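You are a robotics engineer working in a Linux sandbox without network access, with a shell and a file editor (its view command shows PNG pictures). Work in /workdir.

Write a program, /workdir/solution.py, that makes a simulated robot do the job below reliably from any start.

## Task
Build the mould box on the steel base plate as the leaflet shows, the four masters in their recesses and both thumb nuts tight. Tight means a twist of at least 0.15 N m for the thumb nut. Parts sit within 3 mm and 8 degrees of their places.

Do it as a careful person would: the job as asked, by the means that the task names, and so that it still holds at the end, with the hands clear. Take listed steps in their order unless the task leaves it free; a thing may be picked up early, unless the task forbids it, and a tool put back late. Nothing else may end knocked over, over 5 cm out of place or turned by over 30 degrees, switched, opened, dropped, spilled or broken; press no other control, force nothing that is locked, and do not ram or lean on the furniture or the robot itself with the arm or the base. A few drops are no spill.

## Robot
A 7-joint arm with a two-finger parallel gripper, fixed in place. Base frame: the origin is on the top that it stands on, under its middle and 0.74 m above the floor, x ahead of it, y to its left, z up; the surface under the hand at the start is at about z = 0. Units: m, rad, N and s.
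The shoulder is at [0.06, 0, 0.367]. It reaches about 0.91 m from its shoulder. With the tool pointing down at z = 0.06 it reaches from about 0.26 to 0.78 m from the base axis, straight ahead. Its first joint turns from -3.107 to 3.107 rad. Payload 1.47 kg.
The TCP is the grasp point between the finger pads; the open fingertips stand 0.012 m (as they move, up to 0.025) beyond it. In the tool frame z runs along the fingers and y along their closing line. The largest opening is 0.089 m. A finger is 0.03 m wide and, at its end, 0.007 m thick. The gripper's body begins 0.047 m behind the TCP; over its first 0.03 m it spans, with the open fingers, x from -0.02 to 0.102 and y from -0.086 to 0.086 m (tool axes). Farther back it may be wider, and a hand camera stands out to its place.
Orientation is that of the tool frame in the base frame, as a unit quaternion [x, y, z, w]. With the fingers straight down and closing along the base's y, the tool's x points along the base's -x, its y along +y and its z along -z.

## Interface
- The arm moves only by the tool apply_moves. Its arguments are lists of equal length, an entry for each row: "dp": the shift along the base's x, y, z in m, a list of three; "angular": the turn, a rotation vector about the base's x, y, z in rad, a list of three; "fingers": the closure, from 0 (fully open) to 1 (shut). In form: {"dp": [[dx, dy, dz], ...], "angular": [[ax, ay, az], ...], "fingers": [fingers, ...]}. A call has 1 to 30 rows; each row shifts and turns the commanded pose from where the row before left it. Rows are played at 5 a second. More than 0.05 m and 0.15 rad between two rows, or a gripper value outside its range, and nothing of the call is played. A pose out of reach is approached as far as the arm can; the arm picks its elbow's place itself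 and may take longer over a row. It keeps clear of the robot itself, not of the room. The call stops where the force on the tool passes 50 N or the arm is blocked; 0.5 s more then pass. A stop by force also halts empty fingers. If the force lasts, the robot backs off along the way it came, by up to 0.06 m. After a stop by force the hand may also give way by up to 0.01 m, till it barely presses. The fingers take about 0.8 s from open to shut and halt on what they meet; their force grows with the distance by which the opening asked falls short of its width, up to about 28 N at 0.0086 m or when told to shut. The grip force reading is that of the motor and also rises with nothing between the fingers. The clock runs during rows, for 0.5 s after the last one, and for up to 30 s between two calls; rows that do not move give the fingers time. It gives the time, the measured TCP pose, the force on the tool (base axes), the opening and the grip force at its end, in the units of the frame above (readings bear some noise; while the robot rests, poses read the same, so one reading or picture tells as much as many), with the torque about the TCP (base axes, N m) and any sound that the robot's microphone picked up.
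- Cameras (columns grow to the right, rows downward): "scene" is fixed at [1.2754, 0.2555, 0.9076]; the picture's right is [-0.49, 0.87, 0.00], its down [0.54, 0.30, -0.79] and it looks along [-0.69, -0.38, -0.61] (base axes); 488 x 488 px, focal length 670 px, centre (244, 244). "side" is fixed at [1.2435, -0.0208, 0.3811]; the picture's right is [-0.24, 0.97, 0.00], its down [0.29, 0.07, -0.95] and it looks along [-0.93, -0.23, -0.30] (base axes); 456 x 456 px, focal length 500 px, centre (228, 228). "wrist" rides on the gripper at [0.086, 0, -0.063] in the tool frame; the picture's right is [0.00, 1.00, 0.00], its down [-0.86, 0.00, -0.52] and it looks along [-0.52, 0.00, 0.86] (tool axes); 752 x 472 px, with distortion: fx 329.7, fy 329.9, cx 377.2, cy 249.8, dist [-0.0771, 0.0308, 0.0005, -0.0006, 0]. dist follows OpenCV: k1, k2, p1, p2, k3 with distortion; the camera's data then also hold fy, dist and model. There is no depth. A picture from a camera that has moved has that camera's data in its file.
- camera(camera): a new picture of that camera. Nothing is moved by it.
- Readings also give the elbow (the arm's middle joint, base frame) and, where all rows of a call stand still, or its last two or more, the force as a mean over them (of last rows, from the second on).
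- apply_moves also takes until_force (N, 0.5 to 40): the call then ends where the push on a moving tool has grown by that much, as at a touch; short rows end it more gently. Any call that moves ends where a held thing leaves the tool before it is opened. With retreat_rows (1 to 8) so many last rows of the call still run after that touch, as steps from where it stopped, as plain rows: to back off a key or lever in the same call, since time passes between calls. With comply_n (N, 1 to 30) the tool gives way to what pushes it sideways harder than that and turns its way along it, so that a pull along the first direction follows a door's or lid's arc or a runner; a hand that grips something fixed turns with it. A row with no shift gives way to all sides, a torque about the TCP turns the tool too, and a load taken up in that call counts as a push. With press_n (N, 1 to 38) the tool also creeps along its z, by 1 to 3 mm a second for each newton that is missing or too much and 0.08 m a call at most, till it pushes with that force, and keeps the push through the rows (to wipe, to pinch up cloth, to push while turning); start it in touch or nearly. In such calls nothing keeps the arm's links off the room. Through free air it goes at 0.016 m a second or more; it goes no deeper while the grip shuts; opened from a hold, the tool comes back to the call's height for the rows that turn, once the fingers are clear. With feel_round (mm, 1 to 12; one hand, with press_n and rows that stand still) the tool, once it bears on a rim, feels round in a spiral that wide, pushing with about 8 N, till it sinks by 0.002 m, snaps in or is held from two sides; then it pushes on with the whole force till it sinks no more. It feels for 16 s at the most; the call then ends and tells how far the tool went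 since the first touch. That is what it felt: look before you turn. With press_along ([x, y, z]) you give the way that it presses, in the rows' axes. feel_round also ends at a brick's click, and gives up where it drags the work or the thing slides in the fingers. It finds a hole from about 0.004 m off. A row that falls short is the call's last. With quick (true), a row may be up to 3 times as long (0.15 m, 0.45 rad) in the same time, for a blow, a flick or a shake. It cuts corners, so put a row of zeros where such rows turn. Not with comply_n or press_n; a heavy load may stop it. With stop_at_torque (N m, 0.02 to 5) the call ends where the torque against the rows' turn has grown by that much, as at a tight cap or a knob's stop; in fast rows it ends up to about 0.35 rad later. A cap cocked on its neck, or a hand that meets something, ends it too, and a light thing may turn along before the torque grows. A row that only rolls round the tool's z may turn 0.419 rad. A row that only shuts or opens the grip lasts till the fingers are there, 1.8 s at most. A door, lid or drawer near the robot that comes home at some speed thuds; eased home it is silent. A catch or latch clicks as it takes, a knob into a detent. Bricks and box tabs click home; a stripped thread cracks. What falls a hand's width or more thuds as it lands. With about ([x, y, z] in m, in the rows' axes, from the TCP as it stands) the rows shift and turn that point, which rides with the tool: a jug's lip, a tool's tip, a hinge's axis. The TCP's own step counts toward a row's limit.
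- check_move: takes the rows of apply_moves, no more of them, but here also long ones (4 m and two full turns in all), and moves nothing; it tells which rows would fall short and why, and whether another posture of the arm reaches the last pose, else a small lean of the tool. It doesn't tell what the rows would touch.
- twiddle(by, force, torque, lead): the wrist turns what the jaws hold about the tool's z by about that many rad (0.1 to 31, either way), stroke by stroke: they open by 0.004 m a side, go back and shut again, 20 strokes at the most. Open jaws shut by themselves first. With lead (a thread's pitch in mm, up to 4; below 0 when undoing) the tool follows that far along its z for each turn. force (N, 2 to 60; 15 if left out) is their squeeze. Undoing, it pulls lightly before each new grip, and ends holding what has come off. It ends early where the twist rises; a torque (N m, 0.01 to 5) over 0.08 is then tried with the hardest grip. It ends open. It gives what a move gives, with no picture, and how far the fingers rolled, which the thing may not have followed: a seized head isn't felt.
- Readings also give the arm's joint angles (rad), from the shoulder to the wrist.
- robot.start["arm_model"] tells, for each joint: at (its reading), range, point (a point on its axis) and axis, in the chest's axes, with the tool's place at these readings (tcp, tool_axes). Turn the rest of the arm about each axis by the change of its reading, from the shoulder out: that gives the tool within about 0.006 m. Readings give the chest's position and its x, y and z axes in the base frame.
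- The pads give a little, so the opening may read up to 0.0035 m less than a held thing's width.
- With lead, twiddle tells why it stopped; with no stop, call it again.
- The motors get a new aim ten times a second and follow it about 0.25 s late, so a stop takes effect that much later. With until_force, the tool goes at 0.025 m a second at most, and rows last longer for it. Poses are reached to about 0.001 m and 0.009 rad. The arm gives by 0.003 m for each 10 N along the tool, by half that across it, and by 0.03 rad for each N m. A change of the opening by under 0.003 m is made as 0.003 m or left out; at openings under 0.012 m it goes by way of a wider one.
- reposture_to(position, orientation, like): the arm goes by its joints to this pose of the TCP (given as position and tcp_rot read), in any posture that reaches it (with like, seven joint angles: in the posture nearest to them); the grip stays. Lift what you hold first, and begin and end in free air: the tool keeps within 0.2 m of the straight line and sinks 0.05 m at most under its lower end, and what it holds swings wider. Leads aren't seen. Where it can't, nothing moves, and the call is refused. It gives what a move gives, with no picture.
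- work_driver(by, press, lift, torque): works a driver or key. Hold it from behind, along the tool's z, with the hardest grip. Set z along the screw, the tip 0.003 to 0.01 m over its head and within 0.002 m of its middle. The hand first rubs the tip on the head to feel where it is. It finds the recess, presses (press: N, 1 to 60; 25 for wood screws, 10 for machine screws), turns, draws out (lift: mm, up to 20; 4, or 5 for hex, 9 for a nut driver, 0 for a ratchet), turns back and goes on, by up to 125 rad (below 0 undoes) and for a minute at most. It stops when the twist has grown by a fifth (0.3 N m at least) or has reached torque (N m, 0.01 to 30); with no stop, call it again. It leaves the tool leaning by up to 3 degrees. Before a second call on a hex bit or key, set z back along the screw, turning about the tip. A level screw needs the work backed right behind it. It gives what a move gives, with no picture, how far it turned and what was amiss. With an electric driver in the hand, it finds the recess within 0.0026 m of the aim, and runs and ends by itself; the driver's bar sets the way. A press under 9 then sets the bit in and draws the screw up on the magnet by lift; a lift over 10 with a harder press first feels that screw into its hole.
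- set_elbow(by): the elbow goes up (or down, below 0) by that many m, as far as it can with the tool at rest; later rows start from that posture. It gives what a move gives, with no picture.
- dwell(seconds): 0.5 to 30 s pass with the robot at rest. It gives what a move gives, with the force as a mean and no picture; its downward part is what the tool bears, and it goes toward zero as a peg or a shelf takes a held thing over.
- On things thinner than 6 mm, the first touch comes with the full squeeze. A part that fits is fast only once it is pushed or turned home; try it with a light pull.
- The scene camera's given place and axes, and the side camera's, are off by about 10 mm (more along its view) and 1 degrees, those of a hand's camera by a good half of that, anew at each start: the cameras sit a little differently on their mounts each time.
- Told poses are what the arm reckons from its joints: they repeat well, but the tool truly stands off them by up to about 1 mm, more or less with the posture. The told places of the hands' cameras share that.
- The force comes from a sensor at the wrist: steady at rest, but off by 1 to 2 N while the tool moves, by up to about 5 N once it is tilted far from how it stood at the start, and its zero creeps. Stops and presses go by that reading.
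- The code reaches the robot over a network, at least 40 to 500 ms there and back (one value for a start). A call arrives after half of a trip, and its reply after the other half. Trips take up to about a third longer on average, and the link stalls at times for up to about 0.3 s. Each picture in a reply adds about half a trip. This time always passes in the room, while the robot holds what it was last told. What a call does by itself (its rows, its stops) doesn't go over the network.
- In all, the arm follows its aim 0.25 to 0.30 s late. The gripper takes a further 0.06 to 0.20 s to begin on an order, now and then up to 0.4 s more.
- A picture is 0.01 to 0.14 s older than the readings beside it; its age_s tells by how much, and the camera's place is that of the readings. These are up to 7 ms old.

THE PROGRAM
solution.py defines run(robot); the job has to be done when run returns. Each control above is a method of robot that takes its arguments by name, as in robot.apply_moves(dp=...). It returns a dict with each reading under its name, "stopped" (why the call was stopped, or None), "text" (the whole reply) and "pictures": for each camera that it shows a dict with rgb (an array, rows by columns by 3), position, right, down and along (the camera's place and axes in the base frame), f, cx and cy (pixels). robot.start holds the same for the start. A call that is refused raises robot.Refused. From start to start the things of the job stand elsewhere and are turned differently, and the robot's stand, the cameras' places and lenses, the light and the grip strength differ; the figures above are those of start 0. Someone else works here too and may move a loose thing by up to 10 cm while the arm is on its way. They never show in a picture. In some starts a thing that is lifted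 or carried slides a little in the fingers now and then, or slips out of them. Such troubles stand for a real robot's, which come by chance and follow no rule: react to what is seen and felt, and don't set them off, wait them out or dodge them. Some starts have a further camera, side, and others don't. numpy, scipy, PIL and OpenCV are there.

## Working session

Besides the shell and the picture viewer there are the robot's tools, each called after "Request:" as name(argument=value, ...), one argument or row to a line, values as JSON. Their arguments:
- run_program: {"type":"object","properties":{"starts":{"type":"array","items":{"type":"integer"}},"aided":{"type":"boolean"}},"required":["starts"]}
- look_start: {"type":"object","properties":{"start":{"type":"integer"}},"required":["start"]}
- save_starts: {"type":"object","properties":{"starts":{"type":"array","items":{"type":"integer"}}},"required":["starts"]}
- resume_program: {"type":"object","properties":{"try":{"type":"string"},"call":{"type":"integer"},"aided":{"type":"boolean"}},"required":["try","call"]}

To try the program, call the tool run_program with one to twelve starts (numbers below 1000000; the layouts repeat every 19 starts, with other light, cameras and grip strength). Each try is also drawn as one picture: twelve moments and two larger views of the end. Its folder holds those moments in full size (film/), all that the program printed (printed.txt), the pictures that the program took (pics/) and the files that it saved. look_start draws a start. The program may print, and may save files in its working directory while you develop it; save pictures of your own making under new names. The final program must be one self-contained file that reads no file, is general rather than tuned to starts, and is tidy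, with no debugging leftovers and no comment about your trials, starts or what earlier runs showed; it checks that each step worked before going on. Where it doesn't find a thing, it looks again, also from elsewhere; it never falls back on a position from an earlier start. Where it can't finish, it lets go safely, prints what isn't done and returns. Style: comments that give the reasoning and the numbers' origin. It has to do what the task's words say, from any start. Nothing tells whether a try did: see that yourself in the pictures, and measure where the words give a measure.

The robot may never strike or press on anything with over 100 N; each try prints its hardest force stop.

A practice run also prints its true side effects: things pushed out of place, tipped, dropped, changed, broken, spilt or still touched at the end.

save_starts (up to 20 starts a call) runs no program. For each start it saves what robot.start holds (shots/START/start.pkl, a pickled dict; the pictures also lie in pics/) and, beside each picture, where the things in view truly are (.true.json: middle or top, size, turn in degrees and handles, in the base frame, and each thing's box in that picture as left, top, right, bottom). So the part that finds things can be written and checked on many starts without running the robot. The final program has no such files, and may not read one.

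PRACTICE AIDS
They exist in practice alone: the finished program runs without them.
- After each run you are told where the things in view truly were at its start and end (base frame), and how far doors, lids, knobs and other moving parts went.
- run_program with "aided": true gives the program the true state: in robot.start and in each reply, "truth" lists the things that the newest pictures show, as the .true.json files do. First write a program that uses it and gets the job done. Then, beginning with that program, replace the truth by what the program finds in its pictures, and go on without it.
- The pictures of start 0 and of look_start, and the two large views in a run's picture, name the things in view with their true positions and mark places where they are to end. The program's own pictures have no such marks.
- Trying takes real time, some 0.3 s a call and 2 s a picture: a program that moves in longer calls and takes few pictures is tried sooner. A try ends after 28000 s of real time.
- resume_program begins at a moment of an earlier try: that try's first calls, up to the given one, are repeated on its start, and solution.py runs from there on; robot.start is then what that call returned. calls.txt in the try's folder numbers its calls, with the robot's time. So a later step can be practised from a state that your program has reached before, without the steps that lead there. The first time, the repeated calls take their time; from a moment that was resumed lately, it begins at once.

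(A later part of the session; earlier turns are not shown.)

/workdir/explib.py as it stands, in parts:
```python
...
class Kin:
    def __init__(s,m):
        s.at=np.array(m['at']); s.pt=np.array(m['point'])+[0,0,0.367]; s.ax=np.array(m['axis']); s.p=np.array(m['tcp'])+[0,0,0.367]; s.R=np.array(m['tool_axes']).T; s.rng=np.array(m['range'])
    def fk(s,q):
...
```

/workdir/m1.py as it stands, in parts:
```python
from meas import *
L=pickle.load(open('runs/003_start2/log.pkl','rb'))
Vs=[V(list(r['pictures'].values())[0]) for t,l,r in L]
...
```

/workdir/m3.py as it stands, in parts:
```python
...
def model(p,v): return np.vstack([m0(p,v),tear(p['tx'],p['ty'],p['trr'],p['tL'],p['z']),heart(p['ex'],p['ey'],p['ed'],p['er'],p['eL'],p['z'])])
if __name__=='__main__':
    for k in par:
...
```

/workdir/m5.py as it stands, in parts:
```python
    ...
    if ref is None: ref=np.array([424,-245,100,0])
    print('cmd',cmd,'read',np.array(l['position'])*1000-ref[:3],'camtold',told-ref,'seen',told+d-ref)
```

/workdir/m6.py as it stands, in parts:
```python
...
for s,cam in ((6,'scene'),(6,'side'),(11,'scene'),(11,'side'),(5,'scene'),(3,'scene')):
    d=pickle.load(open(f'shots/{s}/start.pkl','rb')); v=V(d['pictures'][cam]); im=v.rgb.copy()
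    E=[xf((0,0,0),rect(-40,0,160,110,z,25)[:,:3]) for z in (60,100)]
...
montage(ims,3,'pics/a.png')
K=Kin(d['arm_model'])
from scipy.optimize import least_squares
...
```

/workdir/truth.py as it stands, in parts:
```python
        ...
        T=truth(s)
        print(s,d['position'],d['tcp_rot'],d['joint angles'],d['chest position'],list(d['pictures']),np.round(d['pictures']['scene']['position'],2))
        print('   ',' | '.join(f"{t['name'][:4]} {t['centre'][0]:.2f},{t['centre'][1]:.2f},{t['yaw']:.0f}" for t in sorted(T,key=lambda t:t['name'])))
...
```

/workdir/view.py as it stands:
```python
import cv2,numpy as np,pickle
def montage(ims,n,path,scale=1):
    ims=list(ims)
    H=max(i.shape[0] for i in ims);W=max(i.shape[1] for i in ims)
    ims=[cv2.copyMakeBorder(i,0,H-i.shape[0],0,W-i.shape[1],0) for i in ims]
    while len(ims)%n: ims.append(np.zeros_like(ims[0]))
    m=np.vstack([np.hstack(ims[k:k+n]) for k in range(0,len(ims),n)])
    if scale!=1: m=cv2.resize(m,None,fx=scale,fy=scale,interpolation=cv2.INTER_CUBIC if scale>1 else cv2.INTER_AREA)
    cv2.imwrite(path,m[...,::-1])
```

View /workdir/pics/a.png

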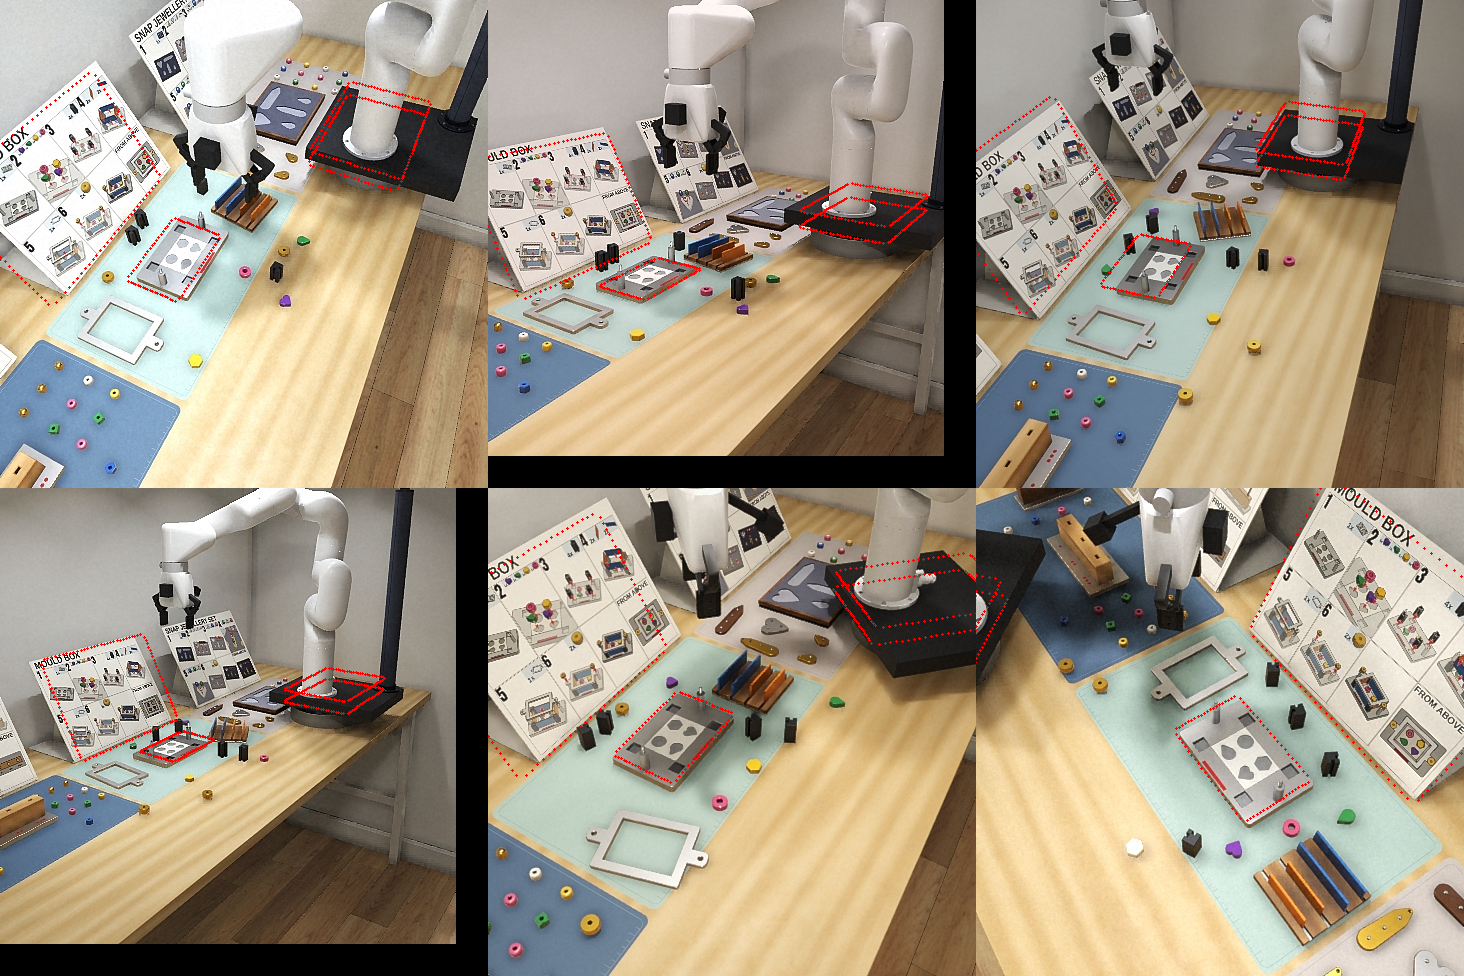

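```bash
mkdir -p /workdir/src && cd /workdir && cat > src/a_geometry.py <<'E'
"""Builds the mould box: masters, corner posts, walls, clamp frame, thumb nuts.

Everything is found with the hand camera, by fitting the parts' known edges to its pictures. The
camera is first calibrated on the base plate. A part is looked at before it is taken, measured again
in the fingers over its place, set down by touch, and looked at once more where it sits.

Lengths are in mm and angles in rad; poses are 4 x 4 matrices in the robot's base frame.
"""
import cv2
import numpy as np
from scipy.optimize import least_squares
from scipy.spatial.transform import Rotation

PI = np.pi
DEG = PI / 180


class Setback(Exception):
    """A step went wrong in a way that a fresh attempt may mend."""


class Impasse(Exception):
    """The job cannot go on."""


# ------------------------------------------------------------------------------------------ poses

def rigid(rotation, position):
    pose = np.eye(4)
    pose[:3, :3], pose[:3, 3] = rotation, position
    return pose


def twist(six):
    """The pose made of a shift (three numbers) and a rotation vector (three more)."""
    return rigid(cv2.Rodrigues(np.array(six[3:], float))[0], six[:3])


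def at(x=0.0, y=0.0, z=0.0, yaw=0.0):
    return twist([x, y, z, 0, 0, yaw])


def downward(position, heading, lean=0.0):
    """A tool pose, fingers down, the camera on the side of `heading`; the fingers lean towards it."""
    return at(*position, heading) @ twist([0, 0, 0, PI, 0, 0]) @ twist([0, 0, 0, 0, lean, 0])


def inv(pose):
    return rigid(pose[:3, :3].T, -pose[:3, :3].T @ pose[:3, 3])


def move(pose, points):
    return np.asarray(points, float) @ pose[:3, :3].T + pose[:3, 3]


def raised(pose, by):
    return at(z=by) @ pose


def rotvec(pose):
    return Rotation.from_matrix(pose[:3, :3]).as_rotvec()


def yaw_of(pose):
    return np.arctan2(pose[1, 0], pose[0, 0])


def tilt_of(pose):
    return np.arccos(min(1.0, abs(pose[2, 2])))


def wrap(angle, period=2 * PI):
    return (angle + period / 2) % period - period / 2


def apart(a, b):
    """The distance between two poses, seen from above."""
    return np.linalg.norm(a[:2, 3] - b[:2, 3])


def blend(a, b, share):
    turn = twist([0, 0, 0, *(rotvec(b @ inv(a)) * share)])
    return rigid(turn[:3, :3] @ a[:3, :3], a[:3, 3] + (b[:3, 3] - a[:3, 3]) * share)


# ----------------------------------------------------------------------------------------- shapes
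# An outline is a function (x, y) -> signed distance, below zero inside.

def disc(radius, cx=0.0, cy=0.0):
    return lambda x, y: np.hypot(x - cx, y - cy) - radius


def box(half_x, half_y, cx=0.0, cy=0.0, corner=0.0):
    def outline(x, y):
        u, v = abs(x - cx) - half_x + corner, abs(y - cy) - half_y + corner
        return np.hypot(np.maximum(u, 0), np.maximum(v, 0)) + np.minimum(np.maximum(u, v), 0) - corner
    return outline


def taper(big, small):
    """The hull of two discs, each given as (radius, x, y)."""
    (r0, x0, y0), (r1, x1, y1) = big, small
    length = np.hypot(x1 - x0, y1 - y0)
    dx, dy, slope = (x1 - x0) / length, (y1 - y0) / length, (r0 - r1) / length

    def outline(x, y):
        u, v = (x - x0) * dx + (y - y0) * dy, abs((y - y0) * dx - (x - x0) * dy)
        nearest = np.clip(u - v * slope / np.sqrt(1 - slope ** 2), 0, length)
        return np.hypot(u - nearest, v) - (r0 - slope * nearest)
    return outline


def hexagon(half_flats):
    return lambda x, y: np.maximum(abs(y), abs(x) * np.sqrt(0.75) + abs(y) / 2) - half_flats


def union(*outlines):
    return lambda x, y: np.minimum.reduce([outline(x, y) for outline in outlines])


def cut(outline, *holes):
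    return lambda x, y: np.maximum(outline(x, y), -union(*holes)(x, y))


def grown(outline, by, cx=0.0, cy=0.0):
    return lambda x, y: outline(x - cx, y - cy) - by


def trace(outline, half, spacing):
    """Points along an outline and their outward normals; corners have none and are left out."""
    def normals(p, step):
        x, y = p.T
        n = np.column_stack([outline(x + step, y) - outline(x - step, y),
                             outline(x, y + step) - outline(x, y - step)])
        return n / (np.linalg.norm(n, axis=1, keepdims=True) + 1e-9)

    cell, origin = 0.2, -np.array(half) - 2
    x, y = np.meshgrid(*(np.arange(o, -o, cell) for o in origin))
    loops = cv2.findContours((outline(x, y) < 0).astype(np.uint8), cv2.RETR_LIST, cv2.CHAIN_APPROX_NONE)[0]
    points = np.vstack([loop[::round(spacing / cell), 0] for loop in loops]) * cell + origin
    points -= normals(points, 0.02) * outline(*points.T)[:, None]
    normal = normals(points, 0.02)
    along = normal[:, ::-1] * [-0.6, 0.6]
    straight = np.maximum(abs(outline(*(points + along).T)), abs(outline(*(points - along).T))) < 0.12
    return points[straight], normal[straight]


class Prism:
    """An outline drawn up from z = 0 to `height`; `half` is half its extent in x and y."""

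    def __init__(self, outline, half, height):
        self.outline, self.half, self.height = outline, half, height

    def distance(self, points):
        side = self.outline(points[..., 0], points[..., 1])
        end = abs(points[..., 2] - self.height / 2) - self.height / 2
        return np.hypot(np.maximum(side, 0), np.maximum(end, 0)) + np.minimum(np.maximum(side, end), 0)

    def hides(self, points, eye):
        """Which lines of sight pass through the prism (all in its own frame)."""
        ray = eye - points + 1e-9
        low = (np.array([-self.half[0], -self.half[1], 0]) - points) / ray
        high = (np.array([*self.half, self.height]) - points) / ray
        enter, leave = np.minimum(low, high).max(1).clip(0), np.maximum(low, high).min(1).clip(None, 1)
        hit = enter < leave
        share = np.linspace(enter[hit], leave[hit], 24)[..., None]
        hit[hit] = self.distance(points[hit] + ray[hit] * share).min(0, initial=1) < -0.15
        return hit


def block(x0, x1, y0, y1, z0, z1):
    """A box as a solid: a prism with its pose."""
    half = abs(x1 - x0) / 2, abs(y1 - y0) / 2
    return Prism(box(*half), half, z1 - z0), at((x0 + x1) / 2, (y0 + y1) / 2, z0)


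def carried(pose, solids):
    return [(prism, pose @ own) for prism, own in solids]


class Kind(Prism):
    """A kind of part: its shape, its looks and how it may be gripped.

    colour: hue in degrees, its tolerance and the least saturation; None for black or bare metal.
    period: the turn after which it looks the same; 0 for a round part.
    grips: (x, y, closing direction, width) in the part's frame.
    tip: how high over the part's underside the fingertips end.
    """

    def __init__(self, name, outline, half, height, colour=None, period=2 * PI, grips=(), tip=0.0,
                 bevel=0.0, corners=(), spacing=1.2):
        super().__init__(outline, half, height)
        self.name, self.colour, self.period, self.grips, self.tip = name, colour, period, grips, tip
        self.bevel, self.corners = bevel, corners
        self.rim, self.normal = trace(outline, half, spacing)
        self.face = outline

    def edges(self, eye):
        """Points on the edges that show from `eye`, and the edges' directions (in the part's frame)."""
        count = len(self.rim)
        along = np.column_stack([-self.normal[:, 1], self.normal[:, 0], np.zeros(count)])
        facing = ((eye[:2] - self.rim) * self.normal).sum(1) / max(abs(eye[2] - self.height), 1)
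        # A bevel has two edges close together; only the one that makes the silhouette is sure.
        inner = facing < -1
        top = np.column_stack([self.rim - self.normal * self.bevel * inner[:, None],
                               self.height - self.bevel * ~inner])
        use_top, use_foot = (facing < 0.05) | (self.bevel == 0), (facing > 0.05) | (eye[2] < 0)
        uprights = np.array([(x, y, z) for x, y in self.corners
                             for z in np.arange(2, self.height - 1, 2.0)]).reshape(-1, 3)
        points = np.vstack([top[use_top], np.column_stack([self.rim, np.zeros(count)])[use_foot], uprights])
        along = np.vstack([along[use_top], along[use_foot], np.tile([0, 0, 1], (len(uprights), 1))])
        shown = ~self.hides(points, eye)
        return points[shown], along[shown]


# The parts' sizes were measured in close pictures of the hand camera. The masters are drawn as they
# lie in the plate, seen as in the leaflet's view from above: x to the right, the red mark at -y.
ALL_ROUND = np.arange(0, PI, 15 * DEG)
HEXAGON = Kind('hexagon master', hexagon(11.7), (13.5, 11.7), 12, (49, 14, 0.62), 60 * DEG,
               [(0, 0, a * DEG, 23.4) for a in (30, 90, 150)], tip=5, bevel=1)
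TEARDROP = Kind('teardrop master', taper((10.5, 4, 0), (1.6, -12.9, 0)), (14.5, 10.5), 12, (140, 25, 0.42),
                2 * PI, [(3, 0, a * DEG, 21) for a in (75, 90, 105)], tip=5, bevel=1)
HEART = Kind('heart master', union(*(taper((7, x, 4.3), (1.2, 0, -10.5)) for x in (-5.55, 5.55))),
             (12.6, 11.7), 12, (272, 22, 0.4), 2 * PI, [(0, 3, 0, 25), (0, 0, PI / 2, 23)], tip=5, bevel=1)
RING = Kind('ring master', cut(disc(12.5), disc(5)), (12.5, 12.5), 12, (337, 18, 0.4), 0,
            [(0, 0, a, 25) for a in ALL_ROUND], tip=5, bevel=1)
NUT = Kind('thumb nut', cut(disc(12.2), disc(3.3)), (12.2, 12.2), 15, (42, 14, 0.6), 0,
           [(0, 0, a, 24.5) for a in ALL_ROUND], tip=3, bevel=0)
POST = Kind('corner post', cut(box(10, 10), box(5.5, 2.8, -10, 0), box(2.8, 5.5, 0, -10)), (10, 10), 44,
            None, 2 * PI, [(0, 0, a, 20) for a in (0, PI / 2)], tip=22,
            corners=[(x, y) for x in (-10, 10) for y in (-10, 10)]
            + [(-10, -2.8), (-10, 2.8), (-2.8, -10), (2.8, -10)], spacing=0.8)
LONG_WALL, SHORT_WALL = (
    Kind(name, box(half, 2), (half, 2), 36, colour, PI, [(0, 0, PI / 2, 4)], tip=22,
         corners=[(x, y) for x in (-half, half) for y in (-2, 2)], spacing=0.8)
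    for name, half, colour in (('long wall', 51.5, (216, 16, 0.55)), ('short wall', 37.5, (25, 11, 0.72))))
STUD_X = 83.0
FRAME = Kind('clamp frame', cut(union(box(67, 53, corner=4), box(94, 12, corner=9)), box(52, 38),
                                disc(4, -STUD_X), disc(4, STUD_X)), (94, 53), 8, None, PI,
             [(0, y, PI / 2, 15) for y in (-45.5, 45.5)], tip=1, bevel=0.6, spacing=2)

# The plate: its top, the floors of its recesses and sockets, the studs' shoulders and their tips.
PLATE_TOP, RECESS_FLOOR, SOCKET_FLOOR, SHOULDER, STUD_TIP = 16.0, 12.0, 8.0, 52.0, 66.0
PLAY = 0.8  # what recesses, sockets and slots leave on each side
RECESSES = {HEXAGON: (23.5, 17), TEARDROP: (-23.5, -17), HEART: (23.5, -17), RING: (-23.5, 17)}
SOCKETS = [(57, 43), (-57, 43), (-57, -43), (57, -43)]


class Plate(Kind):
    """The base plate, known by the lines in its top: rim, sockets, recesses and red mark."""

    def __init__(self):
        super().__init__('base plate', box(96, 62, corner=6), (96, 62), PLATE_TOP, (358, 14, 0.35), spacing=4)
        self.face = box(30, 3, 0, -57.4)
        lines = [self.face, grown(self.outline, -0.5), disc(12.5 + PLAY, *RECESSES[RING])]
        lines += [grown(kind.outline, PLAY, *RECESSES[kind]) for kind in (HEXAGON, TEARDROP, HEART)]
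        lines += [box(10 + PLAY, 10 + PLAY, *xy) for xy in SOCKETS]
        self.rim, self.normal = map(np.vstack, zip(*(trace(line, self.half, 2.4) for line in lines)))
        self.studs = [(Prism(disc(radius), (radius, radius), top), at(x))
                      for x in (-STUD_X, STUD_X) for radius, top in ((7.5, SHOULDER), (3, STUD_TIP))]

    def edges(self, eye):
        points = np.column_stack([self.rim, np.full(len(self.rim), PLATE_TOP)])
        along = np.column_stack([-self.normal[:, 1], self.normal[:, 0], np.zeros(len(points))])
        shown = ~hidden(points, eye, self.studs)
        return points[shown], along[shown]


PLATE = Plate()


# ---------------------------------------------------------------------------------------- gripper

FULL_OPENING = 89.4  # the opening is this times (1 - closure), by the gripper's readings


def tip_reach(width):
    """How far the fingertips stand beyond the TCP. They swing on 55 mm links (fitted to touches)."""
    return np.sqrt(55 ** 2 - (width / 2 - 9) ** 2) - 30


def finger_boxes(width):
    """The fingers in the tool's frame: the 7 mm tip, the rib behind it, the knuckle and the link."""
    tip, pad = tip_reach(width), width / 2
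    return [(-15.5, 15.5, side * pad, side * (pad + thick), tip - top, tip - end)
            for side in (-1, 1) for thick, end, top in ((7, 0, 8), (14, 7, 38), (19, 36, 50), (36, 50, 75))]


# The rest of the hand, a little larger than it is: the body, the camera, the box on the far side.
BODY_BOXES = [(-42, 42, -68, 68, -200, -47), (42, 112, -32, 32, -130, -42), (-80, -42, -35, 35, -150, -75)]


def skin(boxes, spacing):
    """Points on the surfaces of boxes."""
    clouds = []
    for bounds in boxes:
        pairs = np.reshape(bounds, (3, 2))
        axes = [np.linspace(a, b, int(abs(b - a) / spacing) + 2) for a, b in pairs]
        grid = np.stack(np.meshgrid(*axes), -1).reshape(-1, 3)
        clouds.append(grid[((grid == pairs[:, 0]) | (grid == pairs[:, 1])).any(1)])
    return np.vstack(clouds)


def hand_points(width, spacing=5):
    return np.vstack([skin(finger_boxes(width), spacing), skin(BODY_BOXES, 25)])

E
cat > src/b_vision.py <<'E'

# ----------------------------------------------------------------------------------------- vision

def hidden(points, eye, solids):
    hit = np.zeros(len(points), bool)
    for prism, pose in solids:
        back = inv(pose)
        hit |= prism.hides(move(back, points), move(back, eye))
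    return hit


def camera_pose(picture):
    axes = np.column_stack([picture['right'], picture['down'], picture['along']])
    return rigid(Rotation.from_matrix(axes).as_matrix(), np.array(picture['position']) * 1000)


class View:
    """A picture of the hand camera. `mount` corrects the told pose; `seat` is that pose in the tool."""

    def __init__(self, picture, mount, seat, width):
        self.picture, self.told = picture, camera_pose(picture)
        self.pose, self.tool = self.told @ mount, self.told @ inv(seat)
        self.image = cv2.GaussianBlur(picture['rgb'].astype(np.float32), (0, 0), 0.7)
        self.fingers = carried(self.tool, [block(*bounds) for bounds in finger_boxes(width)])
        self.free = np.zeros(self.image.shape[:2], np.uint8)
        self.free[3:-3, 3:-3] = 1
        for bounds in finger_boxes(width):
            outline = self.project(move(self.tool, skin([bounds], 10)))
            cv2.fillConvexPoly(self.free, cv2.convexHull(outline.astype(np.int32)), 0)

    def project(self, points, pose=None):
        """Pixel positions, with the lens's distortion; what is far out of sight lands far outside."""
        p = move(inv(self.pose if pose is None else pose), points)
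        depth = np.maximum(p[..., 2], 0.4 * np.hypot(p[..., 0], p[..., 1]) + 1e-6)
        x, y, lens = p[..., 0] / depth, p[..., 1] / depth, self.picture
        k1, k2, p1, p2, k3 = lens.get('dist', (0, 0, 0, 0, 0))
        r = x * x + y * y
        radial = 1 + r * (k1 + r * (k2 + r * k3))
        u = (x * radial + 2 * p1 * x * y + p2 * (r + 2 * x * x)) * lens['f'] + lens['cx']
        v = (y * radial + p1 * (r + 2 * y * y) + 2 * p2 * x * y) * lens.get('fy', lens['f']) + lens['cy']
        return np.stack([u, v], -1) - 0.5

    def sample(self, pixels, image=None, mode=cv2.INTER_LINEAR):
        pixels = pixels.astype(np.float32)
        return cv2.remap(self.image if image is None else image, pixels[..., 0], pixels[..., 1], mode)

    def inside(self, pixels):
        return ((pixels > 4) & (pixels < np.array(self.free.shape[::-1]) - 5)).all(-1)

    def edge_points(self, kind, pose, solids):
        """The points of a part's edges that this view shows, and the edges' directions."""
        eye = self.pose[:3, 3]
        points, along = kind.edges(move(inv(pose), eye))
        placed = move(pose, points)
        shown = self.inside(self.project(placed))
        shown[shown] = ~hidden(placed[shown], eye, [*self.fingers, *solids])
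        return points[shown], along[shown]

    def find_edges(self, points, along, reach):
        """Looks across expected edges, `reach` px to each side, for the picture's own edges.

        Gives the expected pixels, the normals, the offsets found and their strength from 0 to 1.
        """
        pixels = self.project(points)
        tangent = self.project(points + 0.1 * along) - pixels
        tangent /= np.linalg.norm(tangent, axis=1, keepdims=True) + 1e-9
        normal = tangent[:, ::-1] * [1, -1]
        steps = np.arange(-reach - 1, reach + 1.01, 0.5)
        line = pixels[:, None] + normal[:, None] * steps[:, None]
        profile = sum(self.sample(line + k * tangent[:, None], mode=cv2.INTER_CUBIC) for k in (-1.5, 0, 1.5)) / 3
        slope, steps = np.linalg.norm(profile[:, 2:] - profile[:, :-2], axis=2), steps[1:-1]
        # The same contrast is fewer grey levels in the dark, so the measure of strength scales along.
        strength = slope / (slope + 3 + 0.06 * profile[:, 1:-1].max(2))
        peak = (slope[:, 1:-1] >= slope[:, :-2]) & (slope[:, 1:-1] > slope[:, 2:])
        merit = peak * strength[:, 1:-1] * np.exp(-0.5 * (steps[1:-1] / reach) ** 2)
        row, best = np.arange(len(points)), merit.argmax(1) + 1
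        a, b, c = (slope[row, best + k] for k in (-1, 0, 1))
        offset = steps[best] + np.clip(0.25 * (a - c) / np.minimum(a - 2 * b + c, -1e-6), -0.5, 0.5)
        return pixels, normal, offset, strength[row, best] * (merit.max(1) > 0)


def colour_match(kind, rgb):
    """How well each pixel has the kind's colour, from 0 to 1."""
    hue, saturation, value = cv2.split(cv2.cvtColor(np.clip(rgb / 255, 0, 1).astype(np.float32), cv2.COLOR_RGB2HSV))
    if kind is POST:
        return np.clip((0.42 - value) / 0.12, 0, 1)
    if kind.colour is None:
        return np.clip((0.2 - saturation) / 0.08, 0, 1)
    own, tolerance, least = kind.colour
    return np.clip(2 - 2 * abs(wrap(hue - own, 360)) / (1.5 * tolerance), 0, 1) \
        * np.clip((saturation - least) / 0.12 + 0.5, 0, 1)


def search(kind, views, centre, half, cell, yaws=None, count=1):
    """The likeliest poses of a part that stands on `centre`'s plane, within `half` (x, y) of it.

    Each view is redrawn from above in the plane of the part's top, where that top has its true
    outline whatever the viewpoint. The outline is then slid over the mean of the views' edge
    directions and colours, so that glare and shadows, which differ between views, count little.
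    """
    size = int(np.hypot(*kind.half) / cell) + 2
    xs, ys = (np.arange(-int(h / cell) - size, int(h / cell) + size + 1) * cell for h in half)
    x, y = np.meshgrid(xs, ys)
    plane = move(centre, np.stack([x, y, np.full_like(x, kind.height - kind.bevel / 2)], -1))
    field, weights = np.zeros((*x.shape, 3), np.float32), np.full((*x.shape, 1), 0.02, np.float32)
    for view in views:
        pixels = view.project(plane)
        rgb = view.sample(pixels)
        soft = cv2.GaussianBlur(np.sqrt(rgb + 8), (0, 0), 0.8)
        gx, gy = (cv2.Sobel(soft, cv2.CV_32F, *order, scale=0.125) for order in ((1, 0), (0, 1)))
        xx, xy, yy = (gx * gx).sum(2), (gx * gy).sum(2), (gy * gy).sum(2)
        power = xx + yy + 0.25 ** 2
        sight = view.pose[:3, 3] - plane
        steep = np.clip(sight[..., 2] / np.linalg.norm(sight, axis=2), 0, 1) ** 3
        weight = (cv2.erode(view.sample(pixels, view.free, cv2.INTER_NEAREST), np.ones((5, 5))) * steep)[..., None]
        field += weight * np.dstack([(xx - yy) / power, 2 * xy / power, colour_match(kind, rgb)])
        weights += weight
    field /= weights

    if yaws is None:
        yaws = np.arange(0, kind.period or 1e-3, min(8 * DEG, 2 * cell / np.hypot(*kind.half)))
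    u, v = np.meshgrid(*[np.arange(-size, size + 1) * cell] * 2)
    best, best_yaw = -np.inf, 0
    for yaw in yaws:
        c, s = np.cos(yaw), np.sin(yaw)
        rim = (kind.rim - kind.normal * kind.bevel / 2) @ [[c, s], [-s, c]]
        column, row = np.round(rim / cell + size).astype(int).T
        angle = 2 * (np.arctan2(kind.normal[:, 1], kind.normal[:, 0]) + yaw)
        template = np.zeros((*u.shape, 3), np.float32)
        np.add.at(template, (row, column), np.column_stack([np.cos(angle), np.sin(angle), 0 * angle]) / len(rim))
        face = kind.face(c * u + s * v, c * v - s * u) < -0.5
        template[..., 2] = 0.4 * face / face.sum()
        score = cv2.matchTemplate(field, template, cv2.TM_CCORR)
        best, best_yaw = np.maximum(best, score), np.where(score > best, yaw, best_yaw)

    found = []
    for _ in range(count):
        row, column = np.unravel_index(best.argmax(), best.shape)
        found.append((centre @ at(xs[column + size], ys[row + size], 0, best_yaw[row, column]), best[row, column]))
        dx, dy = np.meshgrid(xs[size:-size] - xs[column + size], ys[size:-size] - ys[row + size])
        c, s = np.cos(best_yaw[row, column]), np.sin(best_yaw[row, column])
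        best[box(*kind.half)(c * dx + s * dy, c * dy - s * dx) < 6] = -1
    return found


STANDING = (5, 5, 0.01, 1e-4, 1e-4, 0.2)  # how far a part on a level top may be from a guess


def fit(kind, pose, views, freedom=STANDING, solids=(), reaches=(4, 3, 2, 1.5), pivot=None):
    """Draws a part's edges onto those of the pictures. Gives its pose and the share of edges met.

    `freedom` is the spread allowed along and about the axes of `pivot` (the part's own if None).
    """
    pivot = pose if pivot is None else pivot
    freedom, state, own = np.array(freedom, float), np.zeros(6), inv(pivot) @ pose
    nudges = np.diag([0.01] * 3 + [1e-4] * 3)
    met = np.zeros(1)
    for reach in reaches:
        now, slopes, gaps, weights = pivot @ twist(state) @ own, [], [], []
        for view in views:
            points, along = view.edge_points(kind, now, solids)
            if len(points):
                pixels, normal, offset, strength = view.find_edges(move(now, points), along @ now[:3, :3].T, reach)
                shifted = [view.project(move(pivot @ twist(state + d) @ own, points)) - pixels for d in nudges]
                slopes.append((np.array(shifted) * normal).sum(2).T / nudges.diagonal())
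                gaps.append(offset)
                weights.append(strength)
        if not slopes:
            return pose, 0.0
        slopes, gaps, weights = np.vstack(slopes), np.concatenate(gaps), np.concatenate(weights)
        step = np.zeros(6)
        for scale in (reach, reach / 2, reach / 3, reach / 3):
            trust = weights / (1 + ((gaps - slopes @ step) / scale) ** 2)
            step = np.linalg.solve(slopes.T * trust @ slopes + np.diag(freedom ** -2.0),
                                   slopes.T * trust @ gaps - state / freedom ** 2)
        state += step
        met = np.clip(2 * weights - 0.4, 0, 1) * np.exp(-0.5 * ((gaps - slopes @ step) / 0.8) ** 2)
    return pivot @ twist(state) @ own, met.sum() / max(len(met), 30)

E
cat > src/c_arm.py <<'E'

# -------------------------------------------------------------------------------------------- arm

class Arm:
    """The robot's controls in mm, with the commanded tool pose kept in `pose`."""

    def __init__(self, robot):
        self.robot, self.reading = robot, robot.start
        model, chest = robot.start['arm_model'], np.array(robot.start['chest position'])
        self.zero, self.axes, self.limits = (np.array(model[key]) for key in ('at', 'axis', 'range'))
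        self.pivots = (np.array(model['point']) + chest) * 1000
        self.rest = rigid(Rotation.from_matrix(np.transpose(model['tool_axes'])).as_matrix(),
                          (np.array(model['tcp']) + chest) * 1000)
        self.shoulder = self.pivots[0, :2]
        self.pose = self.measured()
        self.closure = 1 - self.width / FULL_OPENING
        self.mount = np.eye(4)
        self.seat = inv(self.pose) @ camera_pose(robot.start['pictures']['wrist'])

    @property
    def width(self):
        return self.reading['gripper_width'] * 1000

    def measured(self):
        return rigid(Rotation.from_quat(self.reading['tcp_rot']).as_matrix(),
                     np.array(self.reading['position']) * 1000)

    def polar(self, pose):
        """A pose's distance and bearing from the shoulder."""
        x, y = pose[:2, 3] - self.shoulder
        return np.hypot(x, y), np.arctan2(y, x)

    def forward(self, joints):
        """The tool's pose at these joint angles, and its Jacobian."""
        chain, axes, pivots = np.eye(4), [], []
        for axis, pivot, angle in zip(self.axes, self.pivots, joints - self.zero):
            axes.append(chain[:3, :3] @ axis)
            pivots.append(move(chain, pivot))
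            turn = cv2.Rodrigues(axis * angle)[0]
            chain = chain @ rigid(turn, pivot - turn @ pivot)
        tool = chain @ self.rest
        return tool, np.hstack([np.cross(axes, tool[:3, 3] - np.array(pivots)), axes]).T

    def posture(self, pose):
        """Joint angles for a pose with the elbow straight up, or None where that is out of reach.

        One posture throughout keeps the elbow off the leaflets and the arm's own errors alike. It
        stays 0.1 rad off the joints' ends, and the elbow (joint 4) stays short of stretched out.
        """
        bearing = self.polar(pose)[1]
        joints = np.array([bearing, 0.5, 0, 2.0, 0, 0.64, wrap(bearing - yaw_of(pose))])
        low, high = self.limits[:, 0] + 0.1, self.limits[:, 1] - 0.1
        low[3] = 0.62
        scale, stiffness = np.array([1, 1, 1, 200, 200, 200]), np.array([1, 1, 400, 1, 25, 1, 1]) * 16
        for _ in range(30):
            tool, jacobian = self.forward(joints)
            error = np.r_[pose[:3, 3] - tool[:3, 3], rotvec(pose @ inv(tool))] * scale
            if np.linalg.norm(error) < 0.5:
                return joints
            jacobian *= scale[:, None]
            step = np.linalg.solve(jacobian.T @ jacobian + np.diag(stiffness), jacobian.T @ error)
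            joints = np.clip(joints + step * min(1, 0.4 / abs(step).max()), low, high)
        return None

    def follow(self, poses, **options):
        """Plays a row for each pose. Gives the reason if the arm stopped early, else None."""
        for first in range(0, len(poses), 30):
            chain = [self.pose, *poses[first:first + 30]]
            pairs = list(zip(chain, chain[1:]))
            self.reading = self.robot.apply_moves(
                dp=[((b[:3, 3] - a[:3, 3]) / 1000).tolist() for a, b in pairs],
                angular=[rotvec(b @ inv(a)).tolist() for a, b in pairs],
                fingers=[self.closure] * len(pairs), **options)
            if self.reading['stopped']:
                self.pose = self.measured()
                return self.reading['stopped']
            self.pose = chain[-1]
        return None

    def line(self, goal, step=25.0, **options):
        return self.follow(segment(self.pose, goal, step), **options)

    def settle(self, goal):
        """Goes to a pose by the joints: turns the wrist, and undoes the elbow's drift over plain rows."""
        joints = self.posture(goal)
        if joints is None:
            raise Setback('a pose is out of reach')
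        try:
            self.reading = self.robot.reposture_to(
                position=(goal[:3, 3] / 1000).tolist(), like=joints.tolist(),
                orientation=Rotation.from_matrix(goal[:3, :3]).as_quat().tolist())
        except self.robot.Refused as refusal:
            raise Setback(f'the arm refused a move: {refusal}') from None
        self.pose = self.measured() if self.reading['stopped'] else goal
        return self.reading['stopped']

    def fingers(self, width):
        """Opens or shuts the fingers, and waits until they are there."""
        self.closure = float(np.clip(1 - width / FULL_OPENING, 0, 1))
        self.follow([self.pose] * 3)

    def look(self):
        picture = self.robot.camera(camera='wrist')['pictures']['wrist']
        return View(picture, self.mount, self.seat, self.width)


def segment(start, goal, step):
    """Poses along a straight line, at most `step` mm and 0.1 rad apart."""
    count = int(max(np.linalg.norm(goal[:3, 3] - start[:3, 3]) / step,
                    np.linalg.norm(rotvec(goal @ inv(start))) / 0.1) + 0.999) or 1
    return [blend(start, goal, (k + 1) / count) for k in range(count)]

E
cat > t1.py <<'E'
import pickle,time
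exec(open('src/a_geometry.py').read()+open('src/b_vision.py').read()+open('src/c_arm.py').read())
from view import montage
def draw(v,kind,pose,solids=(),sc=2,crop=None,im=None,col=(255,0,0)):
    if im is None: im=cv2.resize(((v.picture['rgb']/255.)**0.7*255).astype(np.uint8),None,fx=sc,fy=sc,interpolation=cv2.INTER_CUBIC)
    P,_=v.edge_points(kind,pose,solids); uv=(v.project(move(pose,P))+0.5)*sc-0.5
    for u in uv: cv2.circle(im,(int(u[0]*8),int(u[1]*8)),5,col,-1,cv2.LINE_AA,3)
    if crop:
        c=np.clip((v.project(move(pose,[0,0,kind.height/2]))*sc).astype(int),0,np.array(im.shape[1::-1])); im=cv2.copyMakeBorder(im,crop,crop,crop,crop,0)[c[1]:c[1]+2*crop,c[0]:c[0]+2*crop]
    return im
if __name__=='__main__':
    L=pickle.load(open('runs/003_start2/log.pkl','rb'))
    mount=twist([-3.6,-1.48,-3.58,-1.91/200,0.37/200,0.83/200]); seat=rigid(Rotation.from_euler('ZYX',[90,0,-31.15],degrees=True).as_matrix(),[86.2,0,-63])
    Vs=[View(r['pictures']['wrist'],mount,seat,88.8) if 'wrist' in r['pictures'] else None for t,l,r in L]
    ims=[]
    for i0,kind,p in ((11,RING,(459,-175)),(15,HEART,(471,-128)),(19,NUT,(468,-51)),(23,HEXAGON,(368,-119)),(27,TEARDROP,(302,-13)),(31,POST,(286,-152))):
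        for v in Vs[i0:i0+4]:
            t=time.time(); (T,s),(T2,s2)=search(kind,[v],at(*p),(40,40),0.5,count=2); T,q=fit(kind,T,[v])
            print(kind.name,T[:2,3].round(2),round(yaw_of(T)/DEG,1),round(s,2),round(s2,2),round(q,2),round(time.time()-t,2)); ims.append(draw(v,kind,T,crop=110,sc=2))
    montage(ims,6,'pics/a.png')
E
python3 t1.py
```

```text
ring master [ 459.82 -174.41] -0.0 1.06 0.33 0.77 0.05
ring master [ 459.33 -174.67] 0.0 1.27 0.25 0.82 0.03
ring master [ 458.73 -174.34] 0.0 1.18 0.31 0.75 0.02
ring master [ 458.39 -175.45] 0.0 1.19 0.19 0.74 0.03
heart master [ 471.77 -127.17] -61.5 0.94 0.41 0.76 0.7
heart master [ 471.12 -127.5 ] -61.8 1.25 0.37 0.76 0.68
heart master [ 470.73 -126.95] -61.6 1.05 0.51 0.76 0.63
heart master [ 471.85 -128.16] -50.4 1.13 0.42 0.53 0.69
thumb nut [468.15 -51.16] 0.0 0.92 0.46 0.65 0.03
thumb nut [467.57 -50.68] 0.0 1.17 0.17 0.62 0.03
thumb nut [467.5  -50.98] 0.0 1.22 0.22 0.56 0.03
thumb nut [467.75 -51.55] 0.0 1.17 0.24 0.64 0.03
hexagon master [ 368.75 -118.18] 53.7 0.91 0.47 0.71 0.13
hexagon master [ 368.6  -117.95] 52.4 1.25 0.27 0.74 0.13
hexagon master [ 367.79 -117.73] 54.1 1.12 0.32 0.62 0.13
hexagon master [ 368.23 -117.84] 52.9 1.22 0.27 0.66 0.13
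teardrop master [303.18 -12.53] 127.4 0.94 0.54 0.68 0.69
teardrop master [303.53 -13.15] 127.9 1.19 0.41 0.63 0.81
teardrop master [302.15 -12.67] 127.9 1.12 0.4 0.63 0.71
teardrop master [302.51 -13.66] 134.6 1.08 0.32 0.54 0.77
corner post [ 286.51 -152.4 ] -36.5 1.14 0.69 0.67 0.55
corner post [ 285.75 -152.58] -36.5 1.17 0.58 0.6 0.54
corner post [ 286.25 -153.27] -37.0 1.03 0.69 0.65 0.51
corner post [ 286.67 -152.06] -36.9 1.12 0.7 0.72 0.58
```

View /workdir/pics/a.png

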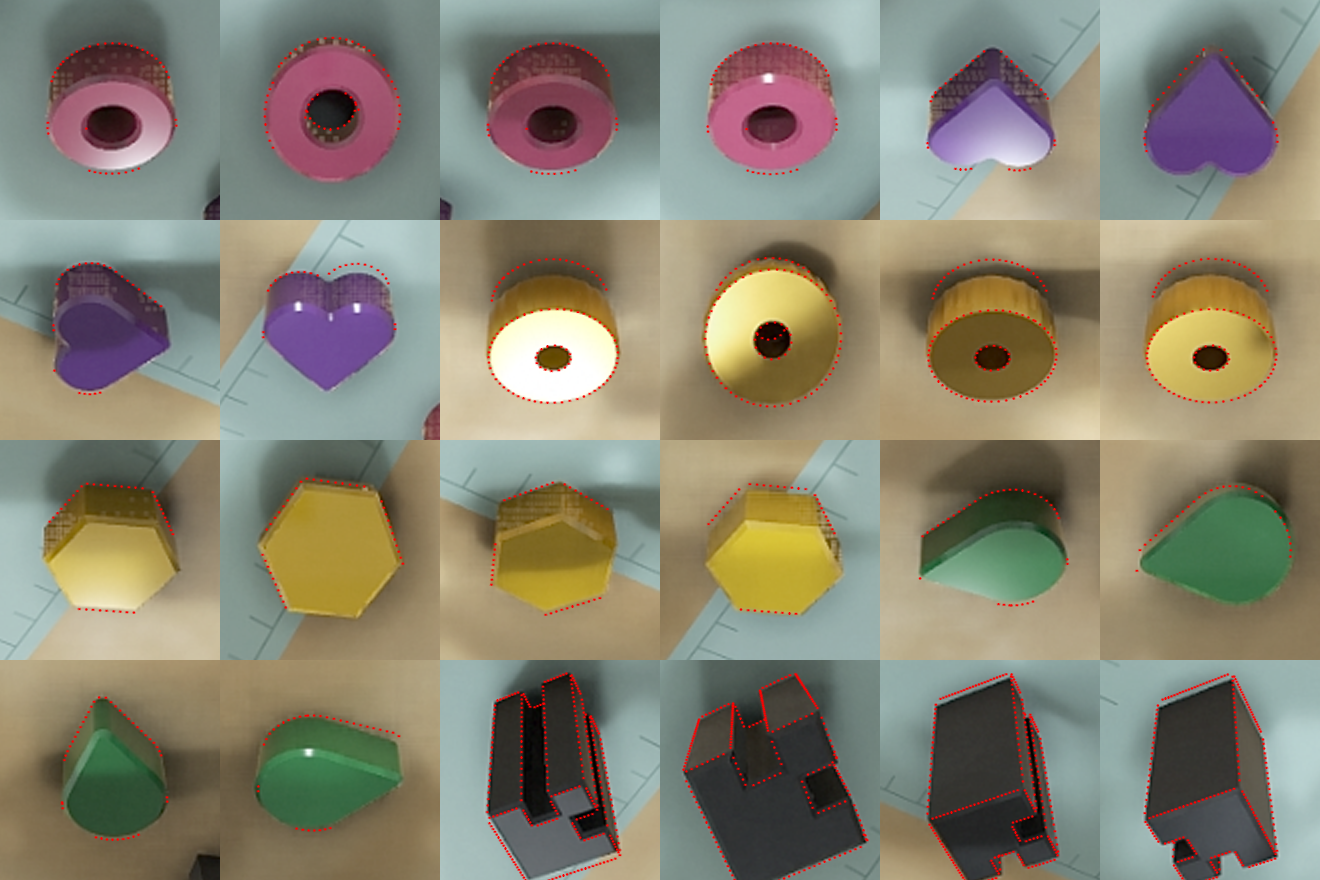

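```bash
cd /workdir && python3 - <<'E'
s=open('src/a_geometry.py').read()
old=s[s.index("        count = len(self.rim)\n"):s.index("# The parts' sizes were measured")]
new='''        count, bevel = len(self.rim), self.bevel
        along = np.column_stack([-self.normal[:, 1], self.normal[:, 0], np.zeros(count)])
        facing = ((eye[:2] - self.rim) * self.normal).sum(1) / max(abs(eye[2] - self.height), 1)
        # A bevel has two edges close together; only the one that makes the silhouette is sure.
        flat = abs(facing) > 1
        rim, drop = self.rim - self.normal * bevel * flat[:, None], bevel * ~flat
        top, foot = (facing < 0.05) | (bevel < 0.55), (facing > 0.05) | (eye[2] < 0)
        uprights = np.array([(x, y, z) for x, y in self.corners
                             for z in np.arange(2, self.height - 1, 2.0)]).reshape(-1, 3)
        lower = np.vstack([np.column_stack([self.rim, np.full(count, self.neck)])[foot], uprights])
        shown = np.r_[np.ones(top.sum(), bool), ~self.hides(lower, eye)]
        points = np.vstack([np.column_stack([rim, self.height - drop])[top],
                            np.column_stack([rim, self.neck + drop])[foot], uprights])
        along = np.vstack([along[top], along[foot], np.tile([0, 0, 1], (len(uprights), 1))])
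        return points[shown], along[shown]


'''
s=s.replace(old,new)
s=s.replace("bevel=0.0, corners=(), spacing=1.2):","bevel=0.0, neck=0.0, corners=(), spacing=1.2):").replace("self.bevel, self.corners = bevel, corners","self.bevel, self.neck, self.corners = bevel, neck, corners")
s=s.replace("tip=3, bevel=0)","tip=3, neck=5)")
open('src/a_geometry.py','w').write(s)
E
cat > t2.py <<'E'
from t1 import *
from scipy.optimize import minimize
L=pickle.load(open('runs/003_start2/log.pkl','rb'))
mount=twist([-3.6,-1.48,-3.58,-1.91/200,0.37/200,0.83/200]); seat=rigid(Rotation.from_euler('ZYX',[90,0,-31.15],degrees=True).as_matrix(),[86.2,0,-63])
Vs=[View(r['pictures']['wrist'],mount,seat,88.8) if 'wrist' in r['pictures'] else None for t,l,r in L]
def post(h,sw,sd,b,H): return Kind('p',cut(box(h,h),box(sd,sw,-h,0),box(sw,sd,0,-h)),(10,10),H,bevel=b,corners=[(x,y) for x in (-h+b/2,h-b/2) for y in (-h+b/2,h-b/2)]+[(-h,-sw),(-h,sw),(-sw,-h),(sw,-h)],spacing=0.8)
M={'ring':(11,RING,(459,-175),lambda r,h,b,n:Kind('',cut(disc(r),disc(h)),(13,13),12,bevel=b,neck=n),[12.5,5,1,0]),
'heart':(15,HEART,(471,-128),lambda r,x,y,rt,yt,b,n:Kind('',union(*(taper((r,s*x,y),(rt,0,yt)) for s in (-1,1))),(13,13),12,bevel=b,neck=n),[7,5.55,4.3,1.2,-10.5,1,0]),
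'nut':(19,NUT,(468,-51),lambda r,h,b,n:Kind('',cut(disc(r),disc(h)),(13,13),15,bevel=b,neck=n),[12.2,3.3,0.2,5]),
'hex':(23,HEXAGON,(368,-119),lambda r,b,n:Kind('',hexagon(r),(14,13),12,bevel=b,neck=n),[11.7,1,0]),
'tear':(27,TEARDROP,(302,-13),lambda r,rt,xt,b,n:Kind('',taper((r,4,0),(rt,xt,0)),(16,13),12,bevel=b,neck=n),[10.5,1.6,-12.9,1,0]),
'post':(31,POST,(286,-152),post,[10,2.8,5.5,0.3,44]),
'frame':(35,FRAME,(578,-303),lambda a,b,c,d,e,f,h,bv,n:Kind('',cut(union(box(a,b,corner=4),box(c,d,corner=9)),box(e,f),disc(h,-83),disc(h,83)),(95,54),8,bevel=bv,neck=n,spacing=2),[67,53,94,12,52,38,4,0.7,0]),
}
ims=[]
for name,(i0,kind,p,make,x) in M.items():
    vs=Vs[i0:i0+4]; Ts=[search(kind,[v],at(*p),(10,10),0.5 if name!='frame' else 1)[0][0] for v in vs]
    def cost(x):
        k=make(*x); return -np.mean([fit(k,T,[v],reaches=(2,1.5,1.5))[1] for T,v in zip(Ts,vs)])
    Ts=[fit(make(*x),T,[v])[0] for T,v in zip(Ts,vs)]
    x=np.array(x,float); c=c0=cost(x)
    for st in (0.4,0.2,0.2,0.1):
        for i in range(len(x)):
            for sg in (1,-1):
                while True:
                    y=x.copy(); y[i]+=sg*st; cc=cost(y)
                    if cc<c-1e-3: x,c=y,cc
                    else: break
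    print(name,round(c0,2),round(c,2),x.round(2)); k=make(*x)
    for T,v in zip(Ts,vs):
        T,q=fit(k,T,[v]); print('   ',T[:2,3].round(2),round(yaw_of(T)/DEG,1),round(q,2))
        if name!='frame': ims.append(draw(v,k,T,crop=110,sc=2))
montage(ims,6,'pics/a.png')
E
time python3 t2.py
```

```text
ring -0.85 -0.92 [12.5  4.9  1.4 -0.2]
    [ 459.11 -174.91] 0.0 0.92
    [ 459.25 -174.76] 0.0 0.88
    [ 459.19 -175.02] 0.0 0.91
    [ 459.11 -174.97] 0.0 0.95
heart -0.84 -0.91 [  7.     5.45   4.3    1.1  -10.5    1.4   -0.4 ]
    [ 471.06 -127.64] -61.4 0.95
    [ 471.03 -127.68] -61.1 0.82
    [ 471.13 -127.6 ] -60.9 0.94
    [ 471.1  -127.69] -61.9 0.92
nut -0.74 -0.89 [11.9  3.3 -0.2  5.2]
    [467.94 -51.27] 0.0 0.95
    [467.43 -51.01] 0.0 0.8
    [467.7  -51.19] 0.0 0.94
    [467.82 -51.22] 0.0 0.85
hex -0.81 -0.87 [11.7  1.4 -0.2]
    [ 368.28 -118.61] 53.2 0.89
    [ 368.2  -118.54] 53.3 0.84
    [ 368.11 -118.47] 53.8 0.84
    [ 368.06 -118.63] 53.1 0.9
tear -0.77 -0.81 [ 10.1   1.4 -13.3   1.   -0.6]
    [302.53 -12.81] 128.2 0.87
    [302.3  -12.88] 129.0 0.69
    [302.27 -13.22] 129.5 0.81
    [302.04 -12.99] 128.7 0.85
post -0.64 -0.94 [10.   2.4  4.9  1.3 44.2]
    [ 286.02 -152.8 ] -36.6 0.92
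    [ 285.89 -152.49] -36.6 0.89
    [ 285.89 -152.75] -36.7 0.98
    [ 285.93 -152.56] -36.6 0.97
frame -0.73 -0.78 [66.6 52.9 93.6 11.8 52.  38.3  4.   0.7  0. ]
    [ 577.78 -302.28] 81.9 0.79
    [ 577.87 -302.24] 82.3 0.65
    [ 578.04 -302.47] 81.9 0.85
    [ 578.13 -302.35] 82.0 0.83
real	0m30.624s
user	0m29.204s
sys	0m1.623s
```

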